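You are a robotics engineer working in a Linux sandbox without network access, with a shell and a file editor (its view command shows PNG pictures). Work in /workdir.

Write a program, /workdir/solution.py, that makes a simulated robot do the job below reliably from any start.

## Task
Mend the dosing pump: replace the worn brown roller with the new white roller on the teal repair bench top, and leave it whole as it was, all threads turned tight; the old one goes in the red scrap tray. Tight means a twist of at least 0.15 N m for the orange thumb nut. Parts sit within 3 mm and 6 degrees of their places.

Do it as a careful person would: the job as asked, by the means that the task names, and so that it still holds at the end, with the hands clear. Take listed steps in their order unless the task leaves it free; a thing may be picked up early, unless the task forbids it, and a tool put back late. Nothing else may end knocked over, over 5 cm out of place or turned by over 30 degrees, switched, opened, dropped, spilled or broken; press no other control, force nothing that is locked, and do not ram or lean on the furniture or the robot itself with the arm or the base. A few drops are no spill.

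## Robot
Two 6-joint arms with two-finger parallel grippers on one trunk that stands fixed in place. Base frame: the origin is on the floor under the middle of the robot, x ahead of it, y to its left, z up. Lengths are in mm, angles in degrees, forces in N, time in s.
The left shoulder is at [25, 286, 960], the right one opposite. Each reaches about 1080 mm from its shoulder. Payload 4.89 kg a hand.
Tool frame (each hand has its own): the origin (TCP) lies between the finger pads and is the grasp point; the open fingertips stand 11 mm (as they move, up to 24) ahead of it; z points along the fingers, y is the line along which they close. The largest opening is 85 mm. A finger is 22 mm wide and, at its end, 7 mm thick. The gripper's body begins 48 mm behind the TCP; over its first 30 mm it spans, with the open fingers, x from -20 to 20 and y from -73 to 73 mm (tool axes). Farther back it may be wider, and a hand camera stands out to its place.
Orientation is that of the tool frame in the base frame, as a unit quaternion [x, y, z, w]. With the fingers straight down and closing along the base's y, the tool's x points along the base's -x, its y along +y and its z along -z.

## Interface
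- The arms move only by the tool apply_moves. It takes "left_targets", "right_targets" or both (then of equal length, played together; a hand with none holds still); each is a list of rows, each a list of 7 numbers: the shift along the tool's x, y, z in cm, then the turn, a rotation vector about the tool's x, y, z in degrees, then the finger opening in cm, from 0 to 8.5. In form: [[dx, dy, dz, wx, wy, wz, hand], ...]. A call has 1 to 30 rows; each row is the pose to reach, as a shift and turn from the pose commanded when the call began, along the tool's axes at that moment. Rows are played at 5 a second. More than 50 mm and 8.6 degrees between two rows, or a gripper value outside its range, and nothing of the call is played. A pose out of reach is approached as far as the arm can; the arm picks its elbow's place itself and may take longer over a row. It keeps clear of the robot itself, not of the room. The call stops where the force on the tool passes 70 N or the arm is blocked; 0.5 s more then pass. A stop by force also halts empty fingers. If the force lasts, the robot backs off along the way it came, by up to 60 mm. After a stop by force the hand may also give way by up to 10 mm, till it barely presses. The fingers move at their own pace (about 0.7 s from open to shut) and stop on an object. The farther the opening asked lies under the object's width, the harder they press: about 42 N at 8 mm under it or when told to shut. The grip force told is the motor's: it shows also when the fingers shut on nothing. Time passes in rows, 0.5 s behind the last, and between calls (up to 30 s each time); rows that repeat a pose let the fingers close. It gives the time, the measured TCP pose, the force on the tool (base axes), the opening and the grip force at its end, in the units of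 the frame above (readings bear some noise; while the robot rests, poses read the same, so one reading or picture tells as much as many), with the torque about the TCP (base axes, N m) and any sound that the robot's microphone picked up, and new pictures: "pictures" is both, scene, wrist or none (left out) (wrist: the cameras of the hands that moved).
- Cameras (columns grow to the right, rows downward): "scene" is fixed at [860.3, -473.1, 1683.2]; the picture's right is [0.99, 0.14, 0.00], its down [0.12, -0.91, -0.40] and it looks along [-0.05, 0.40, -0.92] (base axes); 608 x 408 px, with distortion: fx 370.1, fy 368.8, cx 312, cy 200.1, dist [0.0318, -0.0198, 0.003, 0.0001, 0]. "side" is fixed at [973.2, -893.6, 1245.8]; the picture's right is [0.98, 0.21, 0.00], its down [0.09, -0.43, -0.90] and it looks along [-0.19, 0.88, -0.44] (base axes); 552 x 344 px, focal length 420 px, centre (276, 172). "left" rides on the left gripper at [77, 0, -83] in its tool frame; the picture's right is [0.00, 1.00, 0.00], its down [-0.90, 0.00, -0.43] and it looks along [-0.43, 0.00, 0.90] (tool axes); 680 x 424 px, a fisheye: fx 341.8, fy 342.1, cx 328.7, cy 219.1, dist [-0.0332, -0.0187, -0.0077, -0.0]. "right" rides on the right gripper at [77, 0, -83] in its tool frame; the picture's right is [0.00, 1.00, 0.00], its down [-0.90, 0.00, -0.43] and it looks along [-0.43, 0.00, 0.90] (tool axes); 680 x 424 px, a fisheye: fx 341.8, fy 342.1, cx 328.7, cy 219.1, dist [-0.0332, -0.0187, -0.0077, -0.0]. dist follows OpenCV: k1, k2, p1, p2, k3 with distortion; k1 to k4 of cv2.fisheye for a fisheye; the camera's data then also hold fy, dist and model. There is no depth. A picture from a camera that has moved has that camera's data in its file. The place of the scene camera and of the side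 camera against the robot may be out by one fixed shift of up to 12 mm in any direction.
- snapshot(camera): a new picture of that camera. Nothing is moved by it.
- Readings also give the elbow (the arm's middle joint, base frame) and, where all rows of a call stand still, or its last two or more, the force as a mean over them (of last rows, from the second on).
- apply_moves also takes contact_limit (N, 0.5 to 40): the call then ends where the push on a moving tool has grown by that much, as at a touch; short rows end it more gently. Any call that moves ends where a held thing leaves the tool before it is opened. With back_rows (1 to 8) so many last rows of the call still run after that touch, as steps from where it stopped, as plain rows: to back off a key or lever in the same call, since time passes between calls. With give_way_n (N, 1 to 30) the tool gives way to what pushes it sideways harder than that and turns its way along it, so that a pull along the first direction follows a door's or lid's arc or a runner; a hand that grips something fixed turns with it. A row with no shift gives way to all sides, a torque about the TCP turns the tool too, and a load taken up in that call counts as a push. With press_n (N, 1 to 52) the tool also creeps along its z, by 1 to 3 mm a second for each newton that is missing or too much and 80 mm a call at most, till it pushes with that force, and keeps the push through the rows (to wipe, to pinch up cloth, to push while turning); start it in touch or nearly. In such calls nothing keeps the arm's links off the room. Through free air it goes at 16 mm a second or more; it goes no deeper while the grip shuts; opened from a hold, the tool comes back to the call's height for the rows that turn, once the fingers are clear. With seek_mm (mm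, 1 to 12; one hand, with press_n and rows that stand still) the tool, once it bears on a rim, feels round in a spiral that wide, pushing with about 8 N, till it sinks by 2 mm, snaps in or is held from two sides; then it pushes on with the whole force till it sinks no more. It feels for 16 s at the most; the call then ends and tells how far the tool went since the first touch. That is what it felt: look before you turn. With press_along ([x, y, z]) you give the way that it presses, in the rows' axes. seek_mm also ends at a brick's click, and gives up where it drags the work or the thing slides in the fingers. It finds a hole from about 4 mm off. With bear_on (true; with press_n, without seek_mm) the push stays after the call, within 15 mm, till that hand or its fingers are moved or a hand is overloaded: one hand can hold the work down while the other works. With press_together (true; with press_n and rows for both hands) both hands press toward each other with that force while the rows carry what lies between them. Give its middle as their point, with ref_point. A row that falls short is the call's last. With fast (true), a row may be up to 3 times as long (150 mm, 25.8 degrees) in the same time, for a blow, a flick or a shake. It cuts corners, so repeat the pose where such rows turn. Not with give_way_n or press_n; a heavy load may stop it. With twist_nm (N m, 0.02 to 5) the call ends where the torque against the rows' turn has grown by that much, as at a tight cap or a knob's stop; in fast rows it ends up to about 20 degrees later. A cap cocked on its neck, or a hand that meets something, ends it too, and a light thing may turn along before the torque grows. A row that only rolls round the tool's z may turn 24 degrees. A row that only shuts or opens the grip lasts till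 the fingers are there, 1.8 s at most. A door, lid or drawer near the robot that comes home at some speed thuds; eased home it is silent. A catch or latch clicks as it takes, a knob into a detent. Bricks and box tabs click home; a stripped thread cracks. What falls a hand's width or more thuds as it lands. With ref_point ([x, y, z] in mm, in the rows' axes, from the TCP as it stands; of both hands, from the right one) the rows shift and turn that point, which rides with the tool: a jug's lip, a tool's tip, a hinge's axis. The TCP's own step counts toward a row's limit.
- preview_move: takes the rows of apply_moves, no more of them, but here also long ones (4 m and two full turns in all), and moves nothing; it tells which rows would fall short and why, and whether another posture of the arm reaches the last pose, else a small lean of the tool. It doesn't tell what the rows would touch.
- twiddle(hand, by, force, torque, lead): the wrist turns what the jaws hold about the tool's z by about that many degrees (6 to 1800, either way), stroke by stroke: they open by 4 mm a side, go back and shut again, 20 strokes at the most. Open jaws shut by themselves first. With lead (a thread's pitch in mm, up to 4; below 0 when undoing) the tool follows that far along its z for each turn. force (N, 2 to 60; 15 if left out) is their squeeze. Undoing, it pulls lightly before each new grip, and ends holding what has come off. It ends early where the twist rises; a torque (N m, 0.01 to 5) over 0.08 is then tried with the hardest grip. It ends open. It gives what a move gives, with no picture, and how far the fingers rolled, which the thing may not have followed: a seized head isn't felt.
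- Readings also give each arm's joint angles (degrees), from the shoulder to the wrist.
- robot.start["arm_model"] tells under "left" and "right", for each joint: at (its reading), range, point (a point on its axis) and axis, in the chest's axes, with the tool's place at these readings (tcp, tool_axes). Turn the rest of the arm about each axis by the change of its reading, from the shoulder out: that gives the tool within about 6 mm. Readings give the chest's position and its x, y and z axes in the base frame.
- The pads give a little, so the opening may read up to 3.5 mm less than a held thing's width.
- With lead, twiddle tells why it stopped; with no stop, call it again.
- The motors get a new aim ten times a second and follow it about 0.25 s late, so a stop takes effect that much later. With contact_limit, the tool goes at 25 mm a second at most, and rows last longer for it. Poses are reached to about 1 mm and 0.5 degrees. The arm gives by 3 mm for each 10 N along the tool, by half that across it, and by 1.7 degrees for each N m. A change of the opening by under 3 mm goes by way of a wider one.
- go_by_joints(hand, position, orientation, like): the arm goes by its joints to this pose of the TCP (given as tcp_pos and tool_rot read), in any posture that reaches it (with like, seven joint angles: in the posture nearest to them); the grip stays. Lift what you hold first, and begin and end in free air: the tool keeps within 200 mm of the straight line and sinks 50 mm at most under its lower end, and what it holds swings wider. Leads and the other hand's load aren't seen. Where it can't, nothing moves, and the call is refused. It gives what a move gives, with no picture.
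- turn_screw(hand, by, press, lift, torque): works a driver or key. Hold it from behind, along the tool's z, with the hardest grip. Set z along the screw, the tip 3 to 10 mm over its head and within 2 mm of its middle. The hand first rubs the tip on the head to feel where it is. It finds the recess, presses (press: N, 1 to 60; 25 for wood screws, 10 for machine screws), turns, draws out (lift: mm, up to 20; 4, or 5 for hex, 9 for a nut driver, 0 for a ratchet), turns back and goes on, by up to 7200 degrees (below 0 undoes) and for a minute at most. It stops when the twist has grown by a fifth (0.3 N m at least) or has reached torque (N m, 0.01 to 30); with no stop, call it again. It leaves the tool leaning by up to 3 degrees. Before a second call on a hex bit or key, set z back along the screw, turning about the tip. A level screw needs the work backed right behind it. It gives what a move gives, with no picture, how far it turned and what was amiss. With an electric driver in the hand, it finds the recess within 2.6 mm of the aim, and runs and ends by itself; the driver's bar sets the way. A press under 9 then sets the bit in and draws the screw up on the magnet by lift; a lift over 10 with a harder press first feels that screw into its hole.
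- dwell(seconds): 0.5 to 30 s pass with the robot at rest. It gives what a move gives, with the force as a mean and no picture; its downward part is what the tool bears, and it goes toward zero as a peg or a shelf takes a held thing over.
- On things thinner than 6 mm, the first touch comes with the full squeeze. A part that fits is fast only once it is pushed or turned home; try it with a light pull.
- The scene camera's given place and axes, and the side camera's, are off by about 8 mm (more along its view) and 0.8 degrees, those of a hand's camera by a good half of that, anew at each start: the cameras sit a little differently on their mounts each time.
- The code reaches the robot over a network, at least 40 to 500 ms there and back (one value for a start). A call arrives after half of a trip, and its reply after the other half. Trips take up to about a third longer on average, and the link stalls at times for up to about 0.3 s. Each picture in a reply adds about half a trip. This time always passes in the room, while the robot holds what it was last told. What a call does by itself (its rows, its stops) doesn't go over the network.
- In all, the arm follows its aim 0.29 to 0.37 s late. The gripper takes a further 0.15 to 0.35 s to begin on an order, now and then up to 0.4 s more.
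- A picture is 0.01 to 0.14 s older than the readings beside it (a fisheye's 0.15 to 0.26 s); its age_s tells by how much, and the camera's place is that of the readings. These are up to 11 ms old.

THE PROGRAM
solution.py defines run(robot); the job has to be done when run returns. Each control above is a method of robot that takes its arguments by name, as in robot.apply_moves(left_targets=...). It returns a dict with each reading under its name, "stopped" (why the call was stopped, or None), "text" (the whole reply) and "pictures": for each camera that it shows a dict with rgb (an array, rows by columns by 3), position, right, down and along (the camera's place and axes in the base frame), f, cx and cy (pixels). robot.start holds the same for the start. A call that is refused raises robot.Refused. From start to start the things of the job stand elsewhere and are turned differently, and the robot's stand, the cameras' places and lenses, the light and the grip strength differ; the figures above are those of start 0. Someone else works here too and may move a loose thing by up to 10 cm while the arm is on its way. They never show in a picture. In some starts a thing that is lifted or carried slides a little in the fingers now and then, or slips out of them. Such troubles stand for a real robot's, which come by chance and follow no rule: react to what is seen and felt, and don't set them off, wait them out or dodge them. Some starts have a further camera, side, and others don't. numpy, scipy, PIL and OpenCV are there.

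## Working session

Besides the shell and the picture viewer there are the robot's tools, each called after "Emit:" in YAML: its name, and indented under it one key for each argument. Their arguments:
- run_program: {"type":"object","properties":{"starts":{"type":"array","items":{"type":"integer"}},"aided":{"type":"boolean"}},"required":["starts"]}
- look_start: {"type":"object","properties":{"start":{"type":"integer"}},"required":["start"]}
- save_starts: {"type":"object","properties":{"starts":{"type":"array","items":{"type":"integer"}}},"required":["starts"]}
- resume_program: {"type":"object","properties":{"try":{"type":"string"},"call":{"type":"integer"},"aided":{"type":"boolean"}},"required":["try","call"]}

Start 0 reads:
t: 0.0
left_tcp_pos: [603.5, 139.5, 1100.8]
left_tool_rot: [0.001, 1.0, 0.0, 0.001]
left_contact_force: [0.1, 0.4, -0.3]
left_torque: [0.0, 0.03, -0.03]
left_width: 85.3
left_grasp_force: 0.0
left_joint angles: [14.7, 14.3, 0.0, 79.9, 94.3, 90.0, 14.6]
left_elbow: [161.2, 387.5, 1371.0]
right_tcp_pos: [587.0, -356.0, 1071.2]
right_tool_rot: [0.0, 1.0, 0.0, 0.0]
right_contact_force: [0.5, 0.8, -1.3]
right_torque: [-0.01, 0.02, 0.01]
right_width: 85.1
right_grasp_force: 0.1
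right_joint angles: [-7.7, 3.8, 0.0, 96.6, 100.5, 90.0, -7.7]
right_elbow: [90.8, -415.1, 1385.2]
chest position: [0.0, 0.2, 960.0]
chest axes: [[1.0, -0.0002, 0.0], [0.0002, 1.0, 0.0], [0.0, 0.0, 1.0]]
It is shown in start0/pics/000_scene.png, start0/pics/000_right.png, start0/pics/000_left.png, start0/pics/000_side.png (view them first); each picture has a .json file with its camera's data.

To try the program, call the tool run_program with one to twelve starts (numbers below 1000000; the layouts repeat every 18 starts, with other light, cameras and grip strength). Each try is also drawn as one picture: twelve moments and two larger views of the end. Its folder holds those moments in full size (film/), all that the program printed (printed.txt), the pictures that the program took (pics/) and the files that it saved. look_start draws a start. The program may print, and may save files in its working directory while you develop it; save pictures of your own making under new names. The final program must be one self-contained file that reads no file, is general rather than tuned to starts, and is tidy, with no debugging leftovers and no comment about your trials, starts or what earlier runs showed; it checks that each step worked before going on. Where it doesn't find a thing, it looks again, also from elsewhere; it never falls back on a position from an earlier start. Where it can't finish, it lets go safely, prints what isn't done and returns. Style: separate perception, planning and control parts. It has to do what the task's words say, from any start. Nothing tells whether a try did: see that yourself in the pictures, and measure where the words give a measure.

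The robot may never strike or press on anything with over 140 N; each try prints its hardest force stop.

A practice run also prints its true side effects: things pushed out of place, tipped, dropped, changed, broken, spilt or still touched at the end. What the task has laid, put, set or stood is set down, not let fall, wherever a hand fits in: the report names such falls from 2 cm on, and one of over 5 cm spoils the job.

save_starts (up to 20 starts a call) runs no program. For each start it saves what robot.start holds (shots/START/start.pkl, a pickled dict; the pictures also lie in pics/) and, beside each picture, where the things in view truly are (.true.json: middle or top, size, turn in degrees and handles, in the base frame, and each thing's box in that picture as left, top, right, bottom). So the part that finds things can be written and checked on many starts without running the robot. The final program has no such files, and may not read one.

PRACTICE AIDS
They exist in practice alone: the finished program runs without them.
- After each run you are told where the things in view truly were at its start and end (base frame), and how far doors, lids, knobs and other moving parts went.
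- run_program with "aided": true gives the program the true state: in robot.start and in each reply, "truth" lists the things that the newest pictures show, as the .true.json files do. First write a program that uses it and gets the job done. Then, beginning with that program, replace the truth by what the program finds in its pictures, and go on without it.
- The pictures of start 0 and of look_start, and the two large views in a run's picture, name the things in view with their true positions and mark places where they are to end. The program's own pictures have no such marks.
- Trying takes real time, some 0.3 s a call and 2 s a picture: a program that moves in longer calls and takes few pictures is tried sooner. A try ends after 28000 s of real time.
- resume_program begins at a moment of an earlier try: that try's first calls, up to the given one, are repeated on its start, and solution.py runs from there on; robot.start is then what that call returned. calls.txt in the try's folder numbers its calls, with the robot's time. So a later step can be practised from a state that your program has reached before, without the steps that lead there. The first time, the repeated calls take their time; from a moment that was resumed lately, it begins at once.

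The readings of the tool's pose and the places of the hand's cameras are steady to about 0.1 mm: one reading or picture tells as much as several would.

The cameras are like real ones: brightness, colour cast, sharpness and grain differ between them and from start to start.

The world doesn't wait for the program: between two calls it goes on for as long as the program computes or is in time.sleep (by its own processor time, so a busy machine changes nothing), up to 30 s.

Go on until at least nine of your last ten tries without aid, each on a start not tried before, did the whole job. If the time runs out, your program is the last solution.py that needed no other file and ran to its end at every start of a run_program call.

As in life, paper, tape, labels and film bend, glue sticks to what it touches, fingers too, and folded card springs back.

```bash
cd /workdir; ls -laR . | head -50; for f in start0/pics/*.json; do echo $f; cat $f; echo; done; nproc; free -g; python3 -c "import cv2, scipy, numpy; print(cv2.__version__, scipy.__version__, numpy.__version__)"
```

```text
.:
total 16
drwxr-xr-x  4 agent agent 4096 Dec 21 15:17 .
drwxr-xr-x 22 root  root  4096 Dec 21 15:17 ..
drwxr-xr-x  2 agent agent 4096 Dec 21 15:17 pics
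drwxr-xr-x  3 agent agent 4096 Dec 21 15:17 start0

./pics:
total 8
drwxr-xr-x 2 agent agent 4096 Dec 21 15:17 .
drwxr-xr-x 4 agent agent 4096 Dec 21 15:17 ..

./start0:
total 12
drwxr-xr-x 3 agent agent 4096 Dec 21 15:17 .
drwxr-xr-x 4 agent agent 4096 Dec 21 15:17 ..
drwxr-xr-x 2 agent agent 4096 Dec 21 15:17 pics

./start0/pics:
total 1252
drwxr-xr-x 2 agent agent   4096 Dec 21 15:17 .
drwxr-xr-x 3 agent agent   4096 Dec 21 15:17 ..
-rw-r--r-- 1 agent agent    271 Jan  1  1970 000_left.json
-rw-r--r-- 1 agent agent 326063 Jan  1  1970 000_left.png
-rw-r--r-- 1 agent agent    270 Jan  1  1970 000_right.json
-rw-r--r-- 1 agent agent 317215 Jan  1  1970 000_right.png
-rw-r--r-- 1 agent agent    272 Jan  1  1970 000_scene.json
-rw-r--r-- 1 agent agent 332284 Jan  1  1970 000_scene.png
-rw-r--r-- 1 agent agent    192 Jan  1  1970 000_side.json
-rw-r--r-- 1 agent agent 273464 Jan  1  1970 000_side.png
start0/pics/000_left.json
{"position": [526.2, 139.4, 1183.3], "right": [0.0019, 1.0, -0.0001], "down": [0.9018, -0.0016, 0.4322], "along": [0.4322, -0.0009, -0.9018], "f": 341.8, "cx": 328.7, "cy": 219.1, "fy": 342.1, "dist": [-0.0332, -0.0187, -0.0077, -0.0], "model": "fisheye", "age_s": 0.199}
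start0/pics/000_right.json
{"position": [510.1, -355.8, 1153.6], "right": [0.0011, 1.0, 0.0001], "down": [0.9025, -0.001, 0.4308], "along": [0.4308, -0.0003, -0.9025], "f": 341.8, "cx": 328.7, "cy": 219.1, "fy": 342.1, "dist": [-0.0332, -0.0187, -0.0077, -0.0], "model": "fisheye", "age_s": 0.174}
start0/pics/000_scene.json
{"position": [860.3, -473.1, 1683.2], "right": [0.9907, 0.136, 0.0], "down": [0.1245, -0.9071, -0.4021], "along": [-0.0547, 0.3984, -0.9156], "f": 370.1, "cx": 312.0, "cy": 200.1, "fy": 368.8, "dist": [0.0318, -0.0198, 0.003, 0.0001, 0], "model": "radial", "age_s": 0.098}
start0/pics/000_side.json
{"position": [973.2, -893.6, 1245.8], "right": [0.977, 0.2131, 0.0], "down": [0.0937, -0.4299, -0.898], "along": [-0.1913, 0.8774, -0.44], "f": 419.7, "cx": 276.0, "cy": 172.0, "age_s": 0.102}
2
               total        used        free      shared  buff/cache   available
Mem:               3           0           3           0           0           3
Swap:              0           0           0
4.12.0 1.16.1 2.3.5
```

View /workdir/start0/pics/000_scene.png

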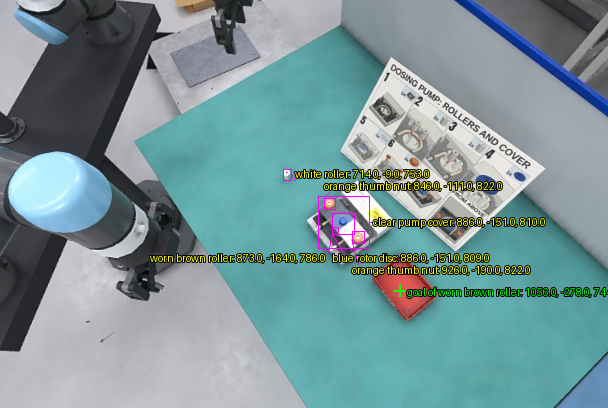

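View /workdir/start0/pics/000_right.png

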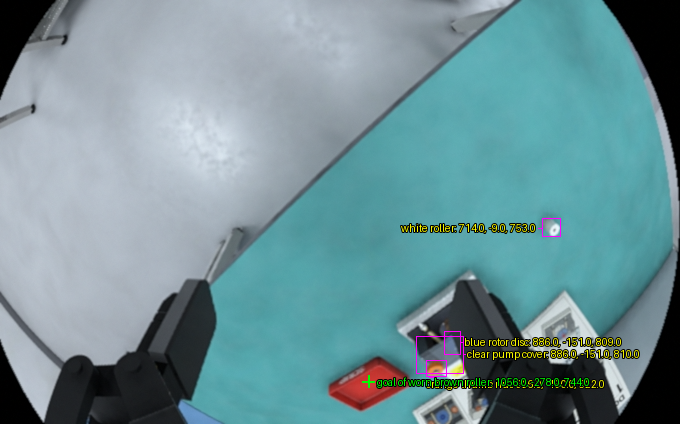

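View /workdir/start0/pics/000_left.png

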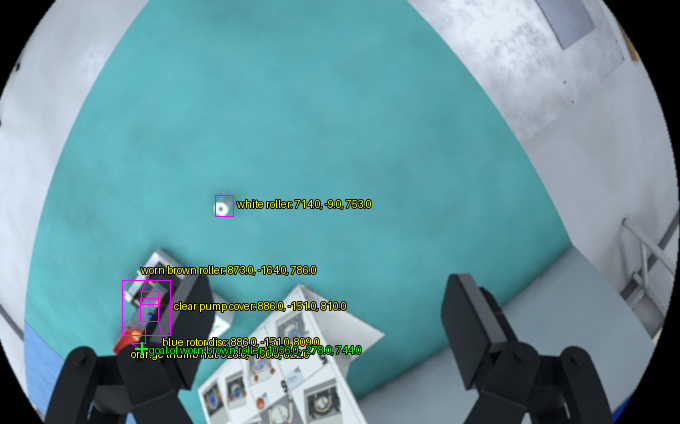

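View /workdir/start0/pics/000_side.png

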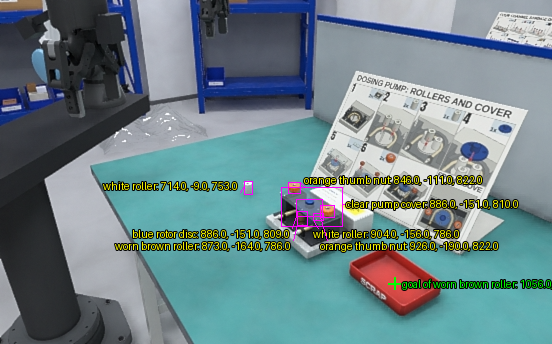

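Emit:
save_starts:
  starts: [0,1,2,3,4,5,6,7,8,9,10,11,12,13,14,15,16,17]

```text
shots/0: start.pkl, pics/000_scene.true.json, pics/000_right.true.json, pics/000_left.true.json, pics/000_side.true.json
shots/1: start.pkl, pics/000_scene.true.json, pics/000_right.true.json, pics/000_left.true.json, pics/000_side.true.json
shots/2: start.pkl, pics/000_scene.true.json, pics/000_right.true.json, pics/000_left.true.json, pics/000_side.true.json
shots/3: start.pkl, pics/000_scene.true.json, pics/000_right.true.json, pics/000_left.true.json, pics/000_side.true.json
shots/4: start.pkl, pics/000_scene.true.json, pics/000_right.true.json, pics/000_left.true.json, pics/000_side.true.json
shots/5: start.pkl, pics/000_scene.true.json, pics/000_right.true.json, pics/000_left.true.json, pics/000_side.true.json
shots/6: start.pkl, pics/000_scene.true.json, pics/000_right.true.json, pics/000_left.true.json, pics/000_side.true.json
shots/7: start.pkl, pics/000_scene.true.json, pics/000_right.true.json, pics/000_left.true.json, pics/000_side.true.json
shots/8: start.pkl, pics/000_scene.true.json, pics/000_right.true.json, pics/000_left.true.json, pics/000_side.true.json
shots/9: start.pkl, pics/000_scene.true.json, pics/000_right.true.json, pics/000_left.true.json, pics/000_side.true.json
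shots/10: start.pkl, pics/000_scene.true.json, pics/000_right.true.json, pics/000_left.true.json, pics/000_side.true.json
shots/11: start.pkl, pics/000_scene.true.json, pics/000_right.true.json, pics/000_left.true.json, pics/000_side.true.json
shots/12: start.pkl, pics/000_scene.true.json, pics/000_right.true.json, pics/000_left.true.json, pics/000_side.true.json
shots/13: start.pkl, pics/000_scene.true.json, pics/000_right.true.json, pics/000_left.true.json, pics/000_side.true.json
shots/14: start.pkl, pics/000_scene.true.json, pics/000_right.true.json, pics/000_left.true.json, pics/000_side.true.json
shots/15: start.pkl, pics/000_scene.true.json, pics/000_right.true.json, pics/000_left.true.json, pics/000_side.true.json
shots/16: start.pkl, pics/000_scene.true.json, pics/000_right.true.json, pics/000_left.true.json, pics/000_side.true.json
shots/17: start.pkl, pics/000_scene.true.json, pics/000_right.true.json, pics/000_left.true.json, pics/000_side.true.json
```

```bash
cd /workdir; ls -R shots | head -40; cat shots/0/pics/*scene.true.json; python3 -c "
import pickle
d=pickle.load(open('shots/0/start.pkl','rb'))
for k,v in d.items():
    if k=='pictures':
        for c,p in v.items(): print(c,{a:(b if a!='rgb' else b.shape) for a,b in p.items()})
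    else: print(k,v)
"
```

```text
shots:
0
1
10
11
12
13
14
15
16
17
2
3
4
5
6
7
8
9

shots/0:
pics
start.pkl

shots/0/pics:
000_left.json
000_left.png
000_left.true.json
000_right.json
000_right.png
000_right.true.json
000_scene.json
000_scene.png
000_scene.true.json
000_side.json
000_side.png
000_side.true.json

shots/1:
pics
{"time_s": 0.0, "things": [{"name": "white roller", "centre": [714.0, -9.0, 753.0], "size": [20.0, 19.0, 26.0], "yaw": -55.0, "tilt": 0, "foot_top_z": [740.0, 766.0], "box": [283, 169, 291, 180]}, {"name": "white roller", "centre": [904.0, -156.0, 786.0], "size": [20.0, 19.0, 26.0], "yaw": -45.0, "tilt": 0, "foot_top_z": [773.0, 799.0]}, {"name": "blue rotor disc", "centre": [886.0, -151.0, 809.0], "size": [54.0, 53.0, 20.0], "yaw": -45.0, "tilt": 0, "foot_top_z": [799.0, 819.0], "box": [332, 213, 354, 234]}, {"name": "clear pump cover", "centre": [886.0, -151.0, 810.0], "size": [136.0, 56.0, 9.0], "yaw": -45.0, "tilt": 0, "foot_top_z": [805.0, 814.0], "box": [318, 196, 369, 248]}, {"name": "orange thumb nut", "centre": [846.0, -111.0, 822.0], "size": [26.0, 25.0, 15.0], "yaw": -45.0, "tilt": 0, "foot_top_z": [814.0, 829.0], "box": [324, 198, 335, 209]}, {"name": "orange thumb nut", "centre": [926.0, -190.0, 822.0], "size": [26.0, 25.0, 15.0], "yaw": -45.0, "tilt": 0, "foot_top_z": [814.0, 829.0], "box": [352, 231, 364, 243]}, {"name": "worn brown roller", "centre": [873.0, -164.0, 786.0], "size": [20.0, 19.0, 26.0], "yaw": -45.0, "tilt": 0, "foot_top_z": [773.0, 799.0], "box": [332, 227, 338, 234]}, {"name": "scrap", "top": [1056.0, -278.0, 744.0], "size": [124.0, 94.0], "yaw": -45.0}]}stopped None
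text t: 0.0
left_tcp_pos: [603.5, 139.5, 1100.8]
left_tool_rot: [0.001, 1.0, 0.0, 0.001]
left_contact_force: [0.1, 0.4, -0.3]
left_torque: [0.0, 0.03, -0.03]
left_width: 85.3
left_grasp_force: 0.0
left_joint angles: [14.7, 14.3, 0.0, 79.9, 94.3, 90.0, 14.6]
left_elbow: [161.2, 387.5, 1371.0]
right_tcp_pos: [587.0, -356.0, 1071.2]
right_tool_rot: [0.0, 1.0, 0.0, 0.0]
right_contact_force: [0.5, 0.8, -1.3]
right_torque: [-0.01, 0.02, 0.01]
right_width: 85.1
right_grasp_force: 0.1
right_joint angles: [-7.7, 3.8, 0.0, 96.6, 100.5, 90.0, -7.7]
right_elbow: [90.8, -415.1, 1385.2]
chest position: [0.0, 0.2, 960.0]
chest axes: [[1.0, -0.0002, 0.0], [0.0002, 1.0, 0.0], [0.0, 0.0, 1.0]]
t 0.0
left_tcp_pos [603.5, 139.5, 1100.8]
left_tool_rot [0.001, 1.0, 0.0, 0.001]
left_contact_force [0.1, 0.4, -0.3]
left_torque [0.0, 0.03, -0.03]
left_width 85.3
left_grasp_force 0.0
left_joint angles [14.7, 14.3, 0.0, 79.9, 94.3, 90.0, 14.6]
left_elbow [161.2, 387.5, 1371.0]
right_tcp_pos [587.0, -356.0, 1071.2]
right_tool_rot [0.0, 1.0, 0.0, 0.0]
right_contact_force [0.5, 0.8, -1.3]
right_torque [-0.01, 0.02, 0.01]
right_width 85.1
right_grasp_force 0.1
right_joint angles [-7.7, 3.8, 0.0, 96.6, 100.5, 90.0, -7.7]
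right_elbow [90.8, -415.1, 1385.2]
chest position [0.0, 0.2, 960.0]
chest axes [[1.0, -0.0002, 0.0], [0.0002, 1.0, 0.0], [0.0, 0.0, 1.0]]
scene {'position': array([ 860.3, -473.1, 1683.2]), 'right': array([0.9907, 0.136 , 0.    ]), 'down': array([ 0.1245, -0.9071, -0.4021]), 'along': array([-0.0547,  0.3984, -0.9156]), 'f': 370.1, 'cx': 312.0, 'cy': 200.1, 'fy': 368.8, 'dist': array([ 0.0318, -0.0198,  0.003 ,  0.0001,  0.    ]), 'model': 'radial', 'age_s': 0.098, 'rgb': (408, 608, 3)}
right {'position': array([ 510.1, -355.8, 1153.6]), 'right': array([1.1e-03, 1.0e+00, 1.0e-04]), 'down': array([ 0.9025, -0.001 ,  0.4308]), 'along': array([ 4.308e-01, -3.000e-04, -9.025e-01]), 'f': 341.8, 'cx': 328.7, 'cy': 219.1, 'fy': 342.1, 'dist': array([-0.0332, -0.0187, -0.0077, -0.    ]), 'model': 'fisheye', 'age_s': 0.174, 'rgb': (424, 680, 3)}
left {'position': array([ 526.2,  139.4, 1183.3]), 'right': array([ 1.9e-03,  1.0e+00, -1.0e-04]), 'down': array([ 0.9018, -0.0016,  0.4322]), 'along': array([ 4.322e-01, -9.000e-04, -9.018e-01]), 'f': 341.8, 'cx': 328.7, 'cy': 219.1, 'fy': 342.1, 'dist': array([-0.0332, -0.0187, -0.0077, -0.    ]), 'model': 'fisheye', 'age_s': 0.199, 'rgb': (424, 680, 3)}
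side {'position': array([ 973.2, -893.6, 1245.8]), 'right': array([0.977 , 0.2131, 0.    ]), 'down': array([ 0.0937, -0.4299, -0.898 ]), 'along': array([-0.1913,  0.8774, -0.44  ]), 'f': 419.7, 'cx': 276.0, 'cy': 172.0, 'age_s': 0.102, 'rgb': (344, 552, 3)}
arm_model {'left': {'at': [14.66, 14.34, 0.0, 79.9, 94.35, 90.04, 14.61], 'range': [[-170.0, 170.0], [-95.0, 112.0], [0.0, 0.0], [2.0, 164.0], [-66.0, 273.0], [-170.0, 170.0], [-175.0, 175.0]], 'point': [[60.0, 420.0, 0.0], [25.1, 286.5, 0.0], [25.1, 286.5, 0.0], [160.1, 386.6, 411.8], [538.3, 287.7, 382.7], [506.2, 164.8, 382.7], [603.1, 139.5, 282.9]], 'axis': [[0.0, 0.0, -1.0], [0.253, 0.9675, 0.0], [0.0, 0.0, 0.0], [0.253, 0.9675, 0.0], [-0.253, -0.9675, 0.0], [0.9675, -0.253, 0.0018], [-0.0019, -0.0002, 1.0]], 'slides': [False, False, False, False, False, False, False], 'tcp': [603.4, 139.5, 140.9], 'tool_axes': [[-1.0, 0.0009, -0.0019], [0.0009, 1.0, 0.0002], [0.0019, 0.0002, -1.0]]}, 'right': {'at': [-7.71, 3.78, 0.0, 96.64, 100.45, 89.97, -7.69], 'range': [[-170.0, 170.0], [-95.0, 112.0], [0.0, 0.0], [2.0, 164.0], [-66.0, 273.0], [-170.0, 170.0], [-175.0, 175.0]], 'point': [[60.0, -420.0, 0.0], [78.5, -283.2, 0.0], [78.5, -283.2, 0.0], [88.7, -416.8, 424.1], [470.8, -468.6, 353.2], [487.8, -342.7, 353.2], [587.0, -356.1, 253.2]], 'axis': [[0.0, 0.0, 1.0], [0.1342, 0.991, 0.0], [0.0, 0.0, 0.0], [0.1342, 0.991, 0.0], [-0.1342, -0.991, 0.0], [-0.991, 0.1342, -0.0006], [0.0006, 0.0004, -1.0]], 'slides': [False, False, False, False, False, False, False], 'tcp': [587.1, -356.0, 111.2], 'tool_axes': [[-1.0, 0.0004, -0.0006], [0.0004, 1.0, 0.0004], [0.0006, 0.0004, -1.0]]}}
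```

```bash
cd /workdir; mkdir -p dev; cat > dev/a.py <<'E'
import pickle, json, numpy as np, cv2
ims=[]
for s in range(18):
    d=pickle.load(open(f'shots/{s}/start.pkl','rb'))
    t=json.load(open(f'shots/{s}/pics/000_scene.true.json'))
    print('==',s,list(d['pictures']),d['left_tcp_pos'],d['right_tcp_pos'],d['chest position'],d['chest axes'][0], d['pictures']['scene']['position'], d['pictures']['scene']['rgb'].shape,d['pictures']['scene']['f'],d['pictures']['left']['f'])
    for th in t['things']:
        print('   ',th['name'],th.get('centre',th.get('top')),th['size'],th['yaw'])
    ims.append(cv2.resize(d['pictures']['scene']['rgb'],(608,408)))
for k in range(2):
    m=np.vstack([np.hstack(ims[k*9+i*3:k*9+i*3+3]) for i in range(3)])
    cv2.imwrite(f'dev/m{k}.png',m[...,::-1])
E
python3 dev/a.py
```

```text
== 0 ['scene', 'right', 'left', 'side'] [603.5, 139.5, 1100.8] [587.0, -356.0, 1071.2] [0.0, 0.2, 960.0] [1.0, -0.0002, 0.0] [ 860.3 -473.1 1683.2] (408, 608, 3) 370.1 341.8
    white roller [714.0, -9.0, 753.0] [20.0, 19.0, 26.0] -55.0
    white roller [904.0, -156.0, 786.0] [20.0, 19.0, 26.0] -45.0
    blue rotor disc [886.0, -151.0, 809.0] [54.0, 53.0, 20.0] -45.0
    clear pump cover [886.0, -151.0, 810.0] [136.0, 56.0, 9.0] -45.0
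    orange thumb nut [846.0, -111.0, 822.0] [26.0, 25.0, 15.0] -45.0
    orange thumb nut [926.0, -190.0, 822.0] [26.0, 25.0, 15.0] -45.0
    worn brown roller [873.0, -164.0, 786.0] [20.0, 19.0, 26.0] -45.0
    scrap [1056.0, -278.0, 744.0] [124.0, 94.0] -45.0
== 1 ['scene', 'right', 'left', 'side'] [536.1, 164.0, 1073.2] [569.1, -332.2, 1077.7] [-0.1, -0.0, 960.0] [1.0, -0.0002, 0.0] [ 472.3 -245.7 1793.1] (408, 608, 3) 511.0 341.8
    white roller [841.0, 35.0, 753.0] [20.0, 19.0, 26.0] 56.0
    white roller [881.0, -132.0, 786.0] [20.0, 19.0, 26.0] -45.0
    blue rotor disc [886.0, -151.0, 809.0] [54.0, 53.0, 20.0] -45.0
    clear pump cover [886.0, -151.0, 810.0] [136.0, 56.0, 9.0] -45.0
    orange thumb nut [846.0, -111.0, 822.0] [26.0, 25.0, 15.0] -45.0
    orange thumb nut [926.0, -190.0, 822.0] [26.0, 25.0, 15.0] -45.0
    worn brown roller [873.0, -164.0, 786.0] [20.0, 19.0, 26.0] -45.0
    scrap [1056.0, -278.0, 744.0] [124.0, 94.0] -45.0
== 2 ['scene', 'right', 'left', 'side'] [554.0, 85.2, 1058.6] [510.7, -376.7, 1009.8] [-0.1, -0.0, 960.0] [1.0, 0.0, 0.0] [ 545.1 -194.7 1778.3] (408, 608, 3) 517.0 341.8
    white roller [775.0, -103.0, 753.0] [20.0, 19.0, 26.0] -55.0
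    white roller [904.0, -156.0, 786.0] [20.0, 19.0, 26.0] -45.0
    blue rotor disc [886.0, -151.0, 809.0] [54.0, 53.0, 20.0] -45.0
    clear pump cover [886.0, -151.0, 810.0] [136.0, 56.0, 9.0] -45.0
    orange thumb nut [846.0, -111.0, 822.0] [26.0, 25.0, 15.0] -45.0
    orange thumb nut [926.0, -190.0, 822.0] [26.0, 25.0, 15.0] -45.0
    worn brown roller [873.0, -164.0, 786.0] [20.0, 19.0, 26.0] -45.0
    scrap [1056.0, -278.0, 744.0] [124.0, 94.0] -45.0
== 3 ['scene', 'right', 'left', 'side'] [552.2, 96.0, 1066.4] [609.8, -422.6, 1028.7] [-0.1, 0.0, 959.9] [1.0, -0.0002, 0.0] [ 729.2 -410.1 1773.4] (408, 608, 3) 552.8 341.8
    white roller [661.0, -53.0, 753.0] [20.0, 19.0, 26.0] 33.0
    white roller [904.0, -156.0, 786.0] [20.0, 19.0, 26.0] -45.0
    white roller [881.0, -132.0, 786.0] [20.0, 19.0, 26.0] -45.0
    blue rotor disc [886.0, -151.0, 809.0] [54.0, 53.0, 20.0] -45.0
    clear pump cover [886.0, -151.0, 810.0] [136.0, 56.0, 9.0] -45.0
    orange thumb nut [846.0, -111.0, 822.0] [26.0, 25.0, 15.0] -45.0
    orange thumb nut [926.0, -190.0, 822.0] [26.0, 25.0, 15.0] -45.0
    worn brown roller [873.0, -164.0, 786.0] [20.0, 19.0, 26.0] -45.0
    scrap [997.0, -241.0, 744.0] [124.0, 94.0] 43.0
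== 4 ['scene', 'right', 'left', 'side'] [553.3, 89.6, 1016.0] [446.0, -442.9, 1010.6] [-0.1, -0.0, 960.0] [1.0, -0.0002, 0.0] [ 601.  -395.2 1759. ] (408, 608, 3) 470.7 341.8
    white roller [674.0, -107.0, 753.0] [20.0, 19.0, 26.0] 81.0
    white roller [846.0, -239.0, 786.0] [20.0, 19.0, 26.0] -45.0
    blue rotor disc [851.0, -257.0, 809.0] [54.0, 53.0, 20.0] -45.0
    clear pump cover [851.0, -257.0, 810.0] [136.0, 56.0, 9.0] -45.0
    orange thumb nut [811.0, -217.0, 822.0] [26.0, 25.0, 15.0] -45.0
    orange thumb nut [890.0, -296.0, 822.0] [26.0, 25.0, 15.0] -45.0
    worn brown roller [837.0, -270.0, 786.0] [20.0, 19.0, 26.0] -45.0
    scrap [1020.0, -384.0, 744.0] [124.0, 94.0] -45.0
== 5 ['scene', 'right', 'left', 'side'] [626.2, 96.8, 1031.8] [527.1, -351.5, 1034.6] [-0.1, 0.0, 960.0] [1.0, 0.0, 0.0] [ 713.6 -307.3 1723.9] (408, 608, 3) 480.2 341.8
    white roller [680.0, 11.0, 753.0] [20.0, 19.0, 26.0] -110.0
    white roller [881.0, -132.0, 786.0] [20.0, 19.0, 26.0] -45.0
    blue rotor disc [886.0, -151.0, 809.0] [54.0, 53.0, 20.0] -45.0
    clear pump cover [886.0, -151.0, 810.0] [136.0, 56.0, 9.0] -45.0
    orange thumb nut [846.0, -111.0, 822.0] [26.0, 25.0, 15.0] -45.0
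    orange thumb nut [926.0, -190.0, 822.0] [26.0, 25.0, 15.0] -45.0
    worn brown roller [873.0, -164.0, 786.0] [20.0, 19.0, 26.0] -45.0
    scrap [1056.0, -278.0, 744.0] [124.0, 94.0] -45.0
    dosing pump [903.0, -134.0, 783.0] [150.0, 177.0, 86.0] -45.0
== 6 ['scene', 'right', 'left', 'side'] [601.2, 184.9, 1085.7] [578.3, -435.3, 1063.5] [0.0, 0.3, 960.1] [1.0, -0.0002, 0.0] [ 524.1  -10.1 1773.8] (408, 608, 3) 552.8 341.8
    white roller [781.0, -89.0, 753.0] [20.0, 19.0, 26.0] -8.0
    white roller [904.0, -156.0, 786.0] [20.0, 19.0, 26.0] -45.0
    white roller [881.0, -132.0, 786.0] [20.0, 19.0, 26.0] -45.0
    blue rotor disc [886.0, -151.0, 809.0] [54.0, 53.0, 20.0] -45.0
    clear pump cover [886.0, -151.0, 810.0] [136.0, 56.0, 9.0] -45.0
    orange thumb nut [846.0, -111.0, 822.0] [26.0, 25.0, 15.0] -45.0
    orange thumb nut [926.0, -190.0, 822.0] [26.0, 25.0, 15.0] -45.0
    worn brown roller [873.0, -164.0, 786.0] [20.0, 19.0, 26.0] -45.0
    scrap [1056.0, -278.0, 744.0] [124.0, 94.0] -45.0
== 7 ['scene', 'right', 'left', 'side'] [533.8, 171.3, 1102.9] [513.5, -365.4, 1007.6] [0.1, -0.2, 960.0] [1.0, -0.0002, 0.0] [ 606.9 -201.3 1810.7] (408, 608, 3) 539.1 341.8
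    white roller [801.0, -67.0, 753.0] [20.0, 19.0, 26.0] 171.0
    blue rotor disc [886.0, -151.0, 809.0] [54.0, 53.0, 20.0] -45.0
    clear pump cover [886.0, -151.0, 810.0] [136.0, 56.0, 9.0] -45.0
    orange thumb nut [846.0, -111.0, 822.0] [26.0, 25.0, 15.0] -45.0
    orange thumb nut [926.0, -190.0, 822.0] [26.0, 25.0, 15.0] -45.0
    worn brown roller [873.0, -164.0, 786.0] [20.0, 19.0, 26.0] -45.0
    scrap [1056.0, -278.0, 744.0] [124.0, 94.0] -45.0
== 8 ['scene', 'right', 'left', 'side'] [534.4, 169.3, 1015.4] [645.4, -370.6, 1057.8] [0.0, 0.2, 959.9] [1.0, -0.0002, 0.0] [ 583.3 -391.5 1794.9] (408, 608, 3) 552.8 341.8
    white roller [738.0, -116.0, 753.0] [20.0, 19.0, 26.0] -123.0
    blue rotor disc [886.0, -151.0, 809.0] [54.0, 53.0, 20.0] -45.0
    clear pump cover [886.0, -151.0, 810.0] [136.0, 56.0, 9.0] -45.0
    orange thumb nut [846.0, -111.0, 822.0] [26.0, 25.0, 15.0] -45.0
    orange thumb nut [926.0, -190.0, 822.0] [26.0, 25.0, 15.0] -45.0
    worn brown roller [873.0, -164.0, 786.0] [20.0, 19.0, 26.0] -45.0
    scrap [1056.0, -278.0, 744.0] [124.0, 94.0] -45.0
== 9 ['scene', 'right', 'left', 'side'] [551.5, 100.1, 1067.1] [545.8, -273.9, 1002.6] [-0.1, 0.0, 959.9] [1.0, 0.0, 0.0] [ 655.3 -294.  1730.2] (408, 608, 3) 552.8 341.8
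    white roller [874.0, 19.0, 753.0] [20.0, 19.0, 26.0] 30.0
    white roller [904.0, -156.0, 786.0] [20.0, 19.0, 26.0] -45.0
    white roller [881.0, -132.0, 786.0] [20.0, 19.0, 26.0] -45.0
    blue rotor disc [886.0, -151.0, 809.0] [54.0, 53.0, 20.0] -45.0
    clear pump cover [886.0, -151.0, 810.0] [136.0, 56.0, 9.0] -45.0
    orange thumb nut [846.0, -111.0, 822.0] [26.0, 25.0, 15.0] -45.0
    orange thumb nut [926.0, -190.0, 822.0] [26.0, 25.0, 15.0] -45.0
    worn brown roller [873.0, -164.0, 786.0] [20.0, 19.0, 26.0] -45.0
    scrap [1056.0, -278.0, 744.0] [124.0, 94.0] -45.0
== 10 ['scene', 'right', 'left', 'side'] [605.2, 166.1, 1080.4] [659.1, -355.9, 1016.6] [-0.1, 0.0, 960.2] [1.0, -0.0002, 0.0] [ 660.7 -467.8 2072.3] (408, 608, 3) 552.8 341.8
    white roller [723.0, -8.0, 753.0] [20.0, 19.0, 26.0] 94.0
    blue rotor disc [886.0, -151.0, 809.0] [54.0, 53.0, 20.0] -45.0
    clear pump cover [886.0, -151.0, 810.0] [136.0, 56.0, 9.0] -45.0
    orange thumb nut [846.0, -111.0, 822.0] [26.0, 25.0, 15.0] -45.0
    orange thumb nut [926.0, -190.0, 822.0] [26.0, 25.0, 15.0] -45.0
    worn brown roller [873.0, -164.0, 786.0] [20.0, 19.0, 26.0] -45.0
    scrap [1056.0, -278.0, 744.0] [124.0, 94.0] -45.0
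    dosing pump [903.0, -134.0, 783.0] [150.0, 177.0, 86.0] -45.0
== 11 ['scene', 'right', 'left', 'side'] [666.5, 223.4, 1063.7] [496.7, -259.6, 1092.3] [0.1, -0.1, 960.2] [1.0, -0.0002, 0.0] [ 684.3 -329.1 1742.9] (408, 608, 3) 552.8 341.8
    white roller [771.0, 64.0, 753.0] [20.0, 19.0, 26.0] -110.0
    white roller [881.0, -132.0, 786.0] [20.0, 19.0, 26.0] -45.0
    blue rotor disc [886.0, -151.0, 809.0] [54.0, 53.0, 20.0] -45.0
    clear pump cover [886.0, -151.0, 810.0] [136.0, 56.0, 9.0] -45.0
    orange thumb nut [846.0, -111.0, 822.0] [26.0, 25.0, 15.0] -45.0
    orange thumb nut [926.0, -190.0, 822.0] [26.0, 25.0, 15.0] -45.0
    worn brown roller [873.0, -164.0, 786.0] [20.0, 19.0, 26.0] -45.0
    scrap [1056.0, -278.0, 744.0] [124.0, 94.0] -45.0
    leaflet [1012.0, 146.0, 873.0] [420.0, 193.0, 265.0] -50.0
== 12 ['scene', 'right', 'left', 'side'] [611.6, 110.8, 1074.6] [498.0, -256.8, 1090.3] [0.1, -0.1, 960.0] [1.0, -0.0002, 0.0] [ 492.1  -96.8 1716. ] (408, 608, 3) 424.4 341.8
    white roller [649.0, 2.0, 753.0] [20.0, 19.0, 26.0] -112.0
    white roller [881.0, -132.0, 786.0] [20.0, 19.0, 26.0] -45.0
    blue rotor disc [886.0, -151.0, 809.0] [54.0, 53.0, 20.0] -45.0
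    clear pump cover [886.0, -151.0, 810.0] [136.0, 56.0, 9.0] -45.0
    orange thumb nut [846.0, -111.0, 822.0] [26.0, 25.0, 15.0] -45.0
    orange thumb nut [926.0, -190.0, 822.0] [26.0, 25.0, 15.0] -45.0
    worn brown roller [873.0, -164.0, 786.0] [20.0, 19.0, 26.0] -45.0
    scrap [1056.0, -278.0, 744.0] [124.0, 94.0] -45.0
== 13 ['scene', 'right', 'left', 'side'] [650.1, 192.3, 1005.8] [563.0, -329.8, 1093.3] [0.0, -0.1, 959.9] [1.0, -0.0002, 0.0] [ 788.9 -457.6 1748.8] (408, 608, 3) 552.8 341.8
    white roller [744.0, -100.0, 753.0] [20.0, 19.0, 26.0] 100.0
    white roller [904.0, -156.0, 786.0] [20.0, 19.0, 26.0] -45.0
    blue rotor disc [886.0, -151.0, 809.0] [54.0, 53.0, 20.0] -45.0
    clear pump cover [886.0, -151.0, 810.0] [136.0, 56.0, 9.0] -45.0
    orange thumb nut [846.0, -111.0, 822.0] [26.0, 25.0, 15.0] -45.0
    orange thumb nut [926.0, -190.0, 822.0] [26.0, 25.0, 15.0] -45.0
    worn brown roller [873.0, -164.0, 786.0] [20.0, 19.0, 26.0] -45.0
    scrap [1056.0, -278.0, 744.0] [124.0, 94.0] -45.0
== 14 ['scene', 'right', 'left', 'side'] [665.9, 159.6, 995.9] [708.2, -387.3, 1034.9] [-0.0, -0.1, 960.0] [1.0, -0.0002, 0.0] [ 747.5 -349.7 1707.6] (408, 608, 3) 552.8 341.8
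    white roller [832.0, -8.0, 753.0] [20.0, 19.0, 26.0] -170.0
    blue rotor disc [886.0, -151.0, 809.0] [54.0, 53.0, 20.0] -45.0
    clear pump cover [886.0, -151.0, 810.0] [136.0, 56.0, 9.0] -45.0
    orange thumb nut [846.0, -111.0, 822.0] [26.0, 25.0, 15.0] -45.0
    orange thumb nut [926.0, -190.0, 822.0] [26.0, 25.0, 15.0] -45.0
    worn brown roller [873.0, -164.0, 786.0] [20.0, 19.0, 26.0] -45.0
    scrap [1056.0, -278.0, 744.0] [124.0, 94.0] -45.0
    dosing pump [903.0, -134.0, 783.0] [150.0, 177.0, 86.0] -45.0
    leaflet [1043.0, 46.0, 873.0] [420.0, 193.0, 265.0] -39.0
== 15 ['scene', 'right', 'left', 'side'] [556.6, 67.1, 1098.4] [545.8, -399.9, 1062.4] [0.1, 0.1, 960.1] [1.0, -0.0002, 0.0] [ 786.8 -463.8 1704.1] (408, 608, 3) 429.4 341.8
    white roller [805.0, -26.0, 753.0] [20.0, 19.0, 26.0] -133.0
    blue rotor disc [886.0, -221.0, 809.0] [54.0, 53.0, 20.0] -45.0
    clear pump cover [886.0, -222.0, 810.0] [136.0, 56.0, 9.0] -45.0
    orange thumb nut [846.0, -182.0, 822.0] [26.0, 25.0, 15.0] -45.0
    orange thumb nut [926.0, -261.0, 822.0] [26.0, 25.0, 15.0] -45.0
    worn brown roller [873.0, -235.0, 786.0] [20.0, 19.0, 26.0] -45.0
    scrap [960.0, -351.0, 744.0] [124.0, 94.0] 48.0
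== 16 ['scene', 'right', 'left', 'side'] [546.3, 125.9, 1029.1] [514.3, -401.3, 1014.0] [-0.1, 0.1, 960.1] [1.0, 0.0, 0.0] [ 558.3 -237.3 1751. ] (408, 608, 3) 427.1 341.8
    white roller [625.0, -28.0, 753.0] [20.0, 19.0, 26.0] 55.0
    white roller [869.0, -191.0, 786.0] [20.0, 19.0, 26.0] -45.0
    blue rotor disc [851.0, -186.0, 809.0] [54.0, 53.0, 20.0] -45.0
    clear pump cover [851.0, -186.0, 810.0] [136.0, 56.0, 9.0] -45.0
    orange thumb nut [811.0, -146.0, 822.0] [26.0, 25.0, 15.0] -45.0
    orange thumb nut [890.0, -226.0, 822.0] [26.0, 25.0, 15.0] -45.0
    worn brown roller [837.0, -199.0, 786.0] [20.0, 19.0, 26.0] -45.0
    scrap [1020.0, -313.0, 744.0] [124.0, 94.0] -45.0
== 17 ['scene', 'right', 'left', 'side'] [540.5, 148.1, 1100.9] [605.3, -444.8, 1091.4] [0.1, 0.2, 960.0] [1.0, -0.0002, 0.0] [ 865.3 -414.3 1719. ] (408, 608, 3) 382.3 341.8
    white roller [831.0, 34.0, 753.0] [20.0, 19.0, 26.0] -142.0
    white roller [904.0, -156.0, 786.0] [20.0, 19.0, 26.0] -45.0
    blue rotor disc [886.0, -151.0, 809.0] [54.0, 53.0, 20.0] -45.0
    clear pump cover [886.0, -151.0, 810.0] [136.0, 56.0, 9.0] -45.0
    orange thumb nut [846.0, -111.0, 822.0] [26.0, 25.0, 15.0] -45.0
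    orange thumb nut [926.0, -190.0, 822.0] [26.0, 25.0, 15.0] -45.0
    worn brown roller [873.0, -164.0, 786.0] [20.0, 19.0, 26.0] -45.0
    scrap [1056.0, -278.0, 744.0] [124.0, 94.0] -45.0
```

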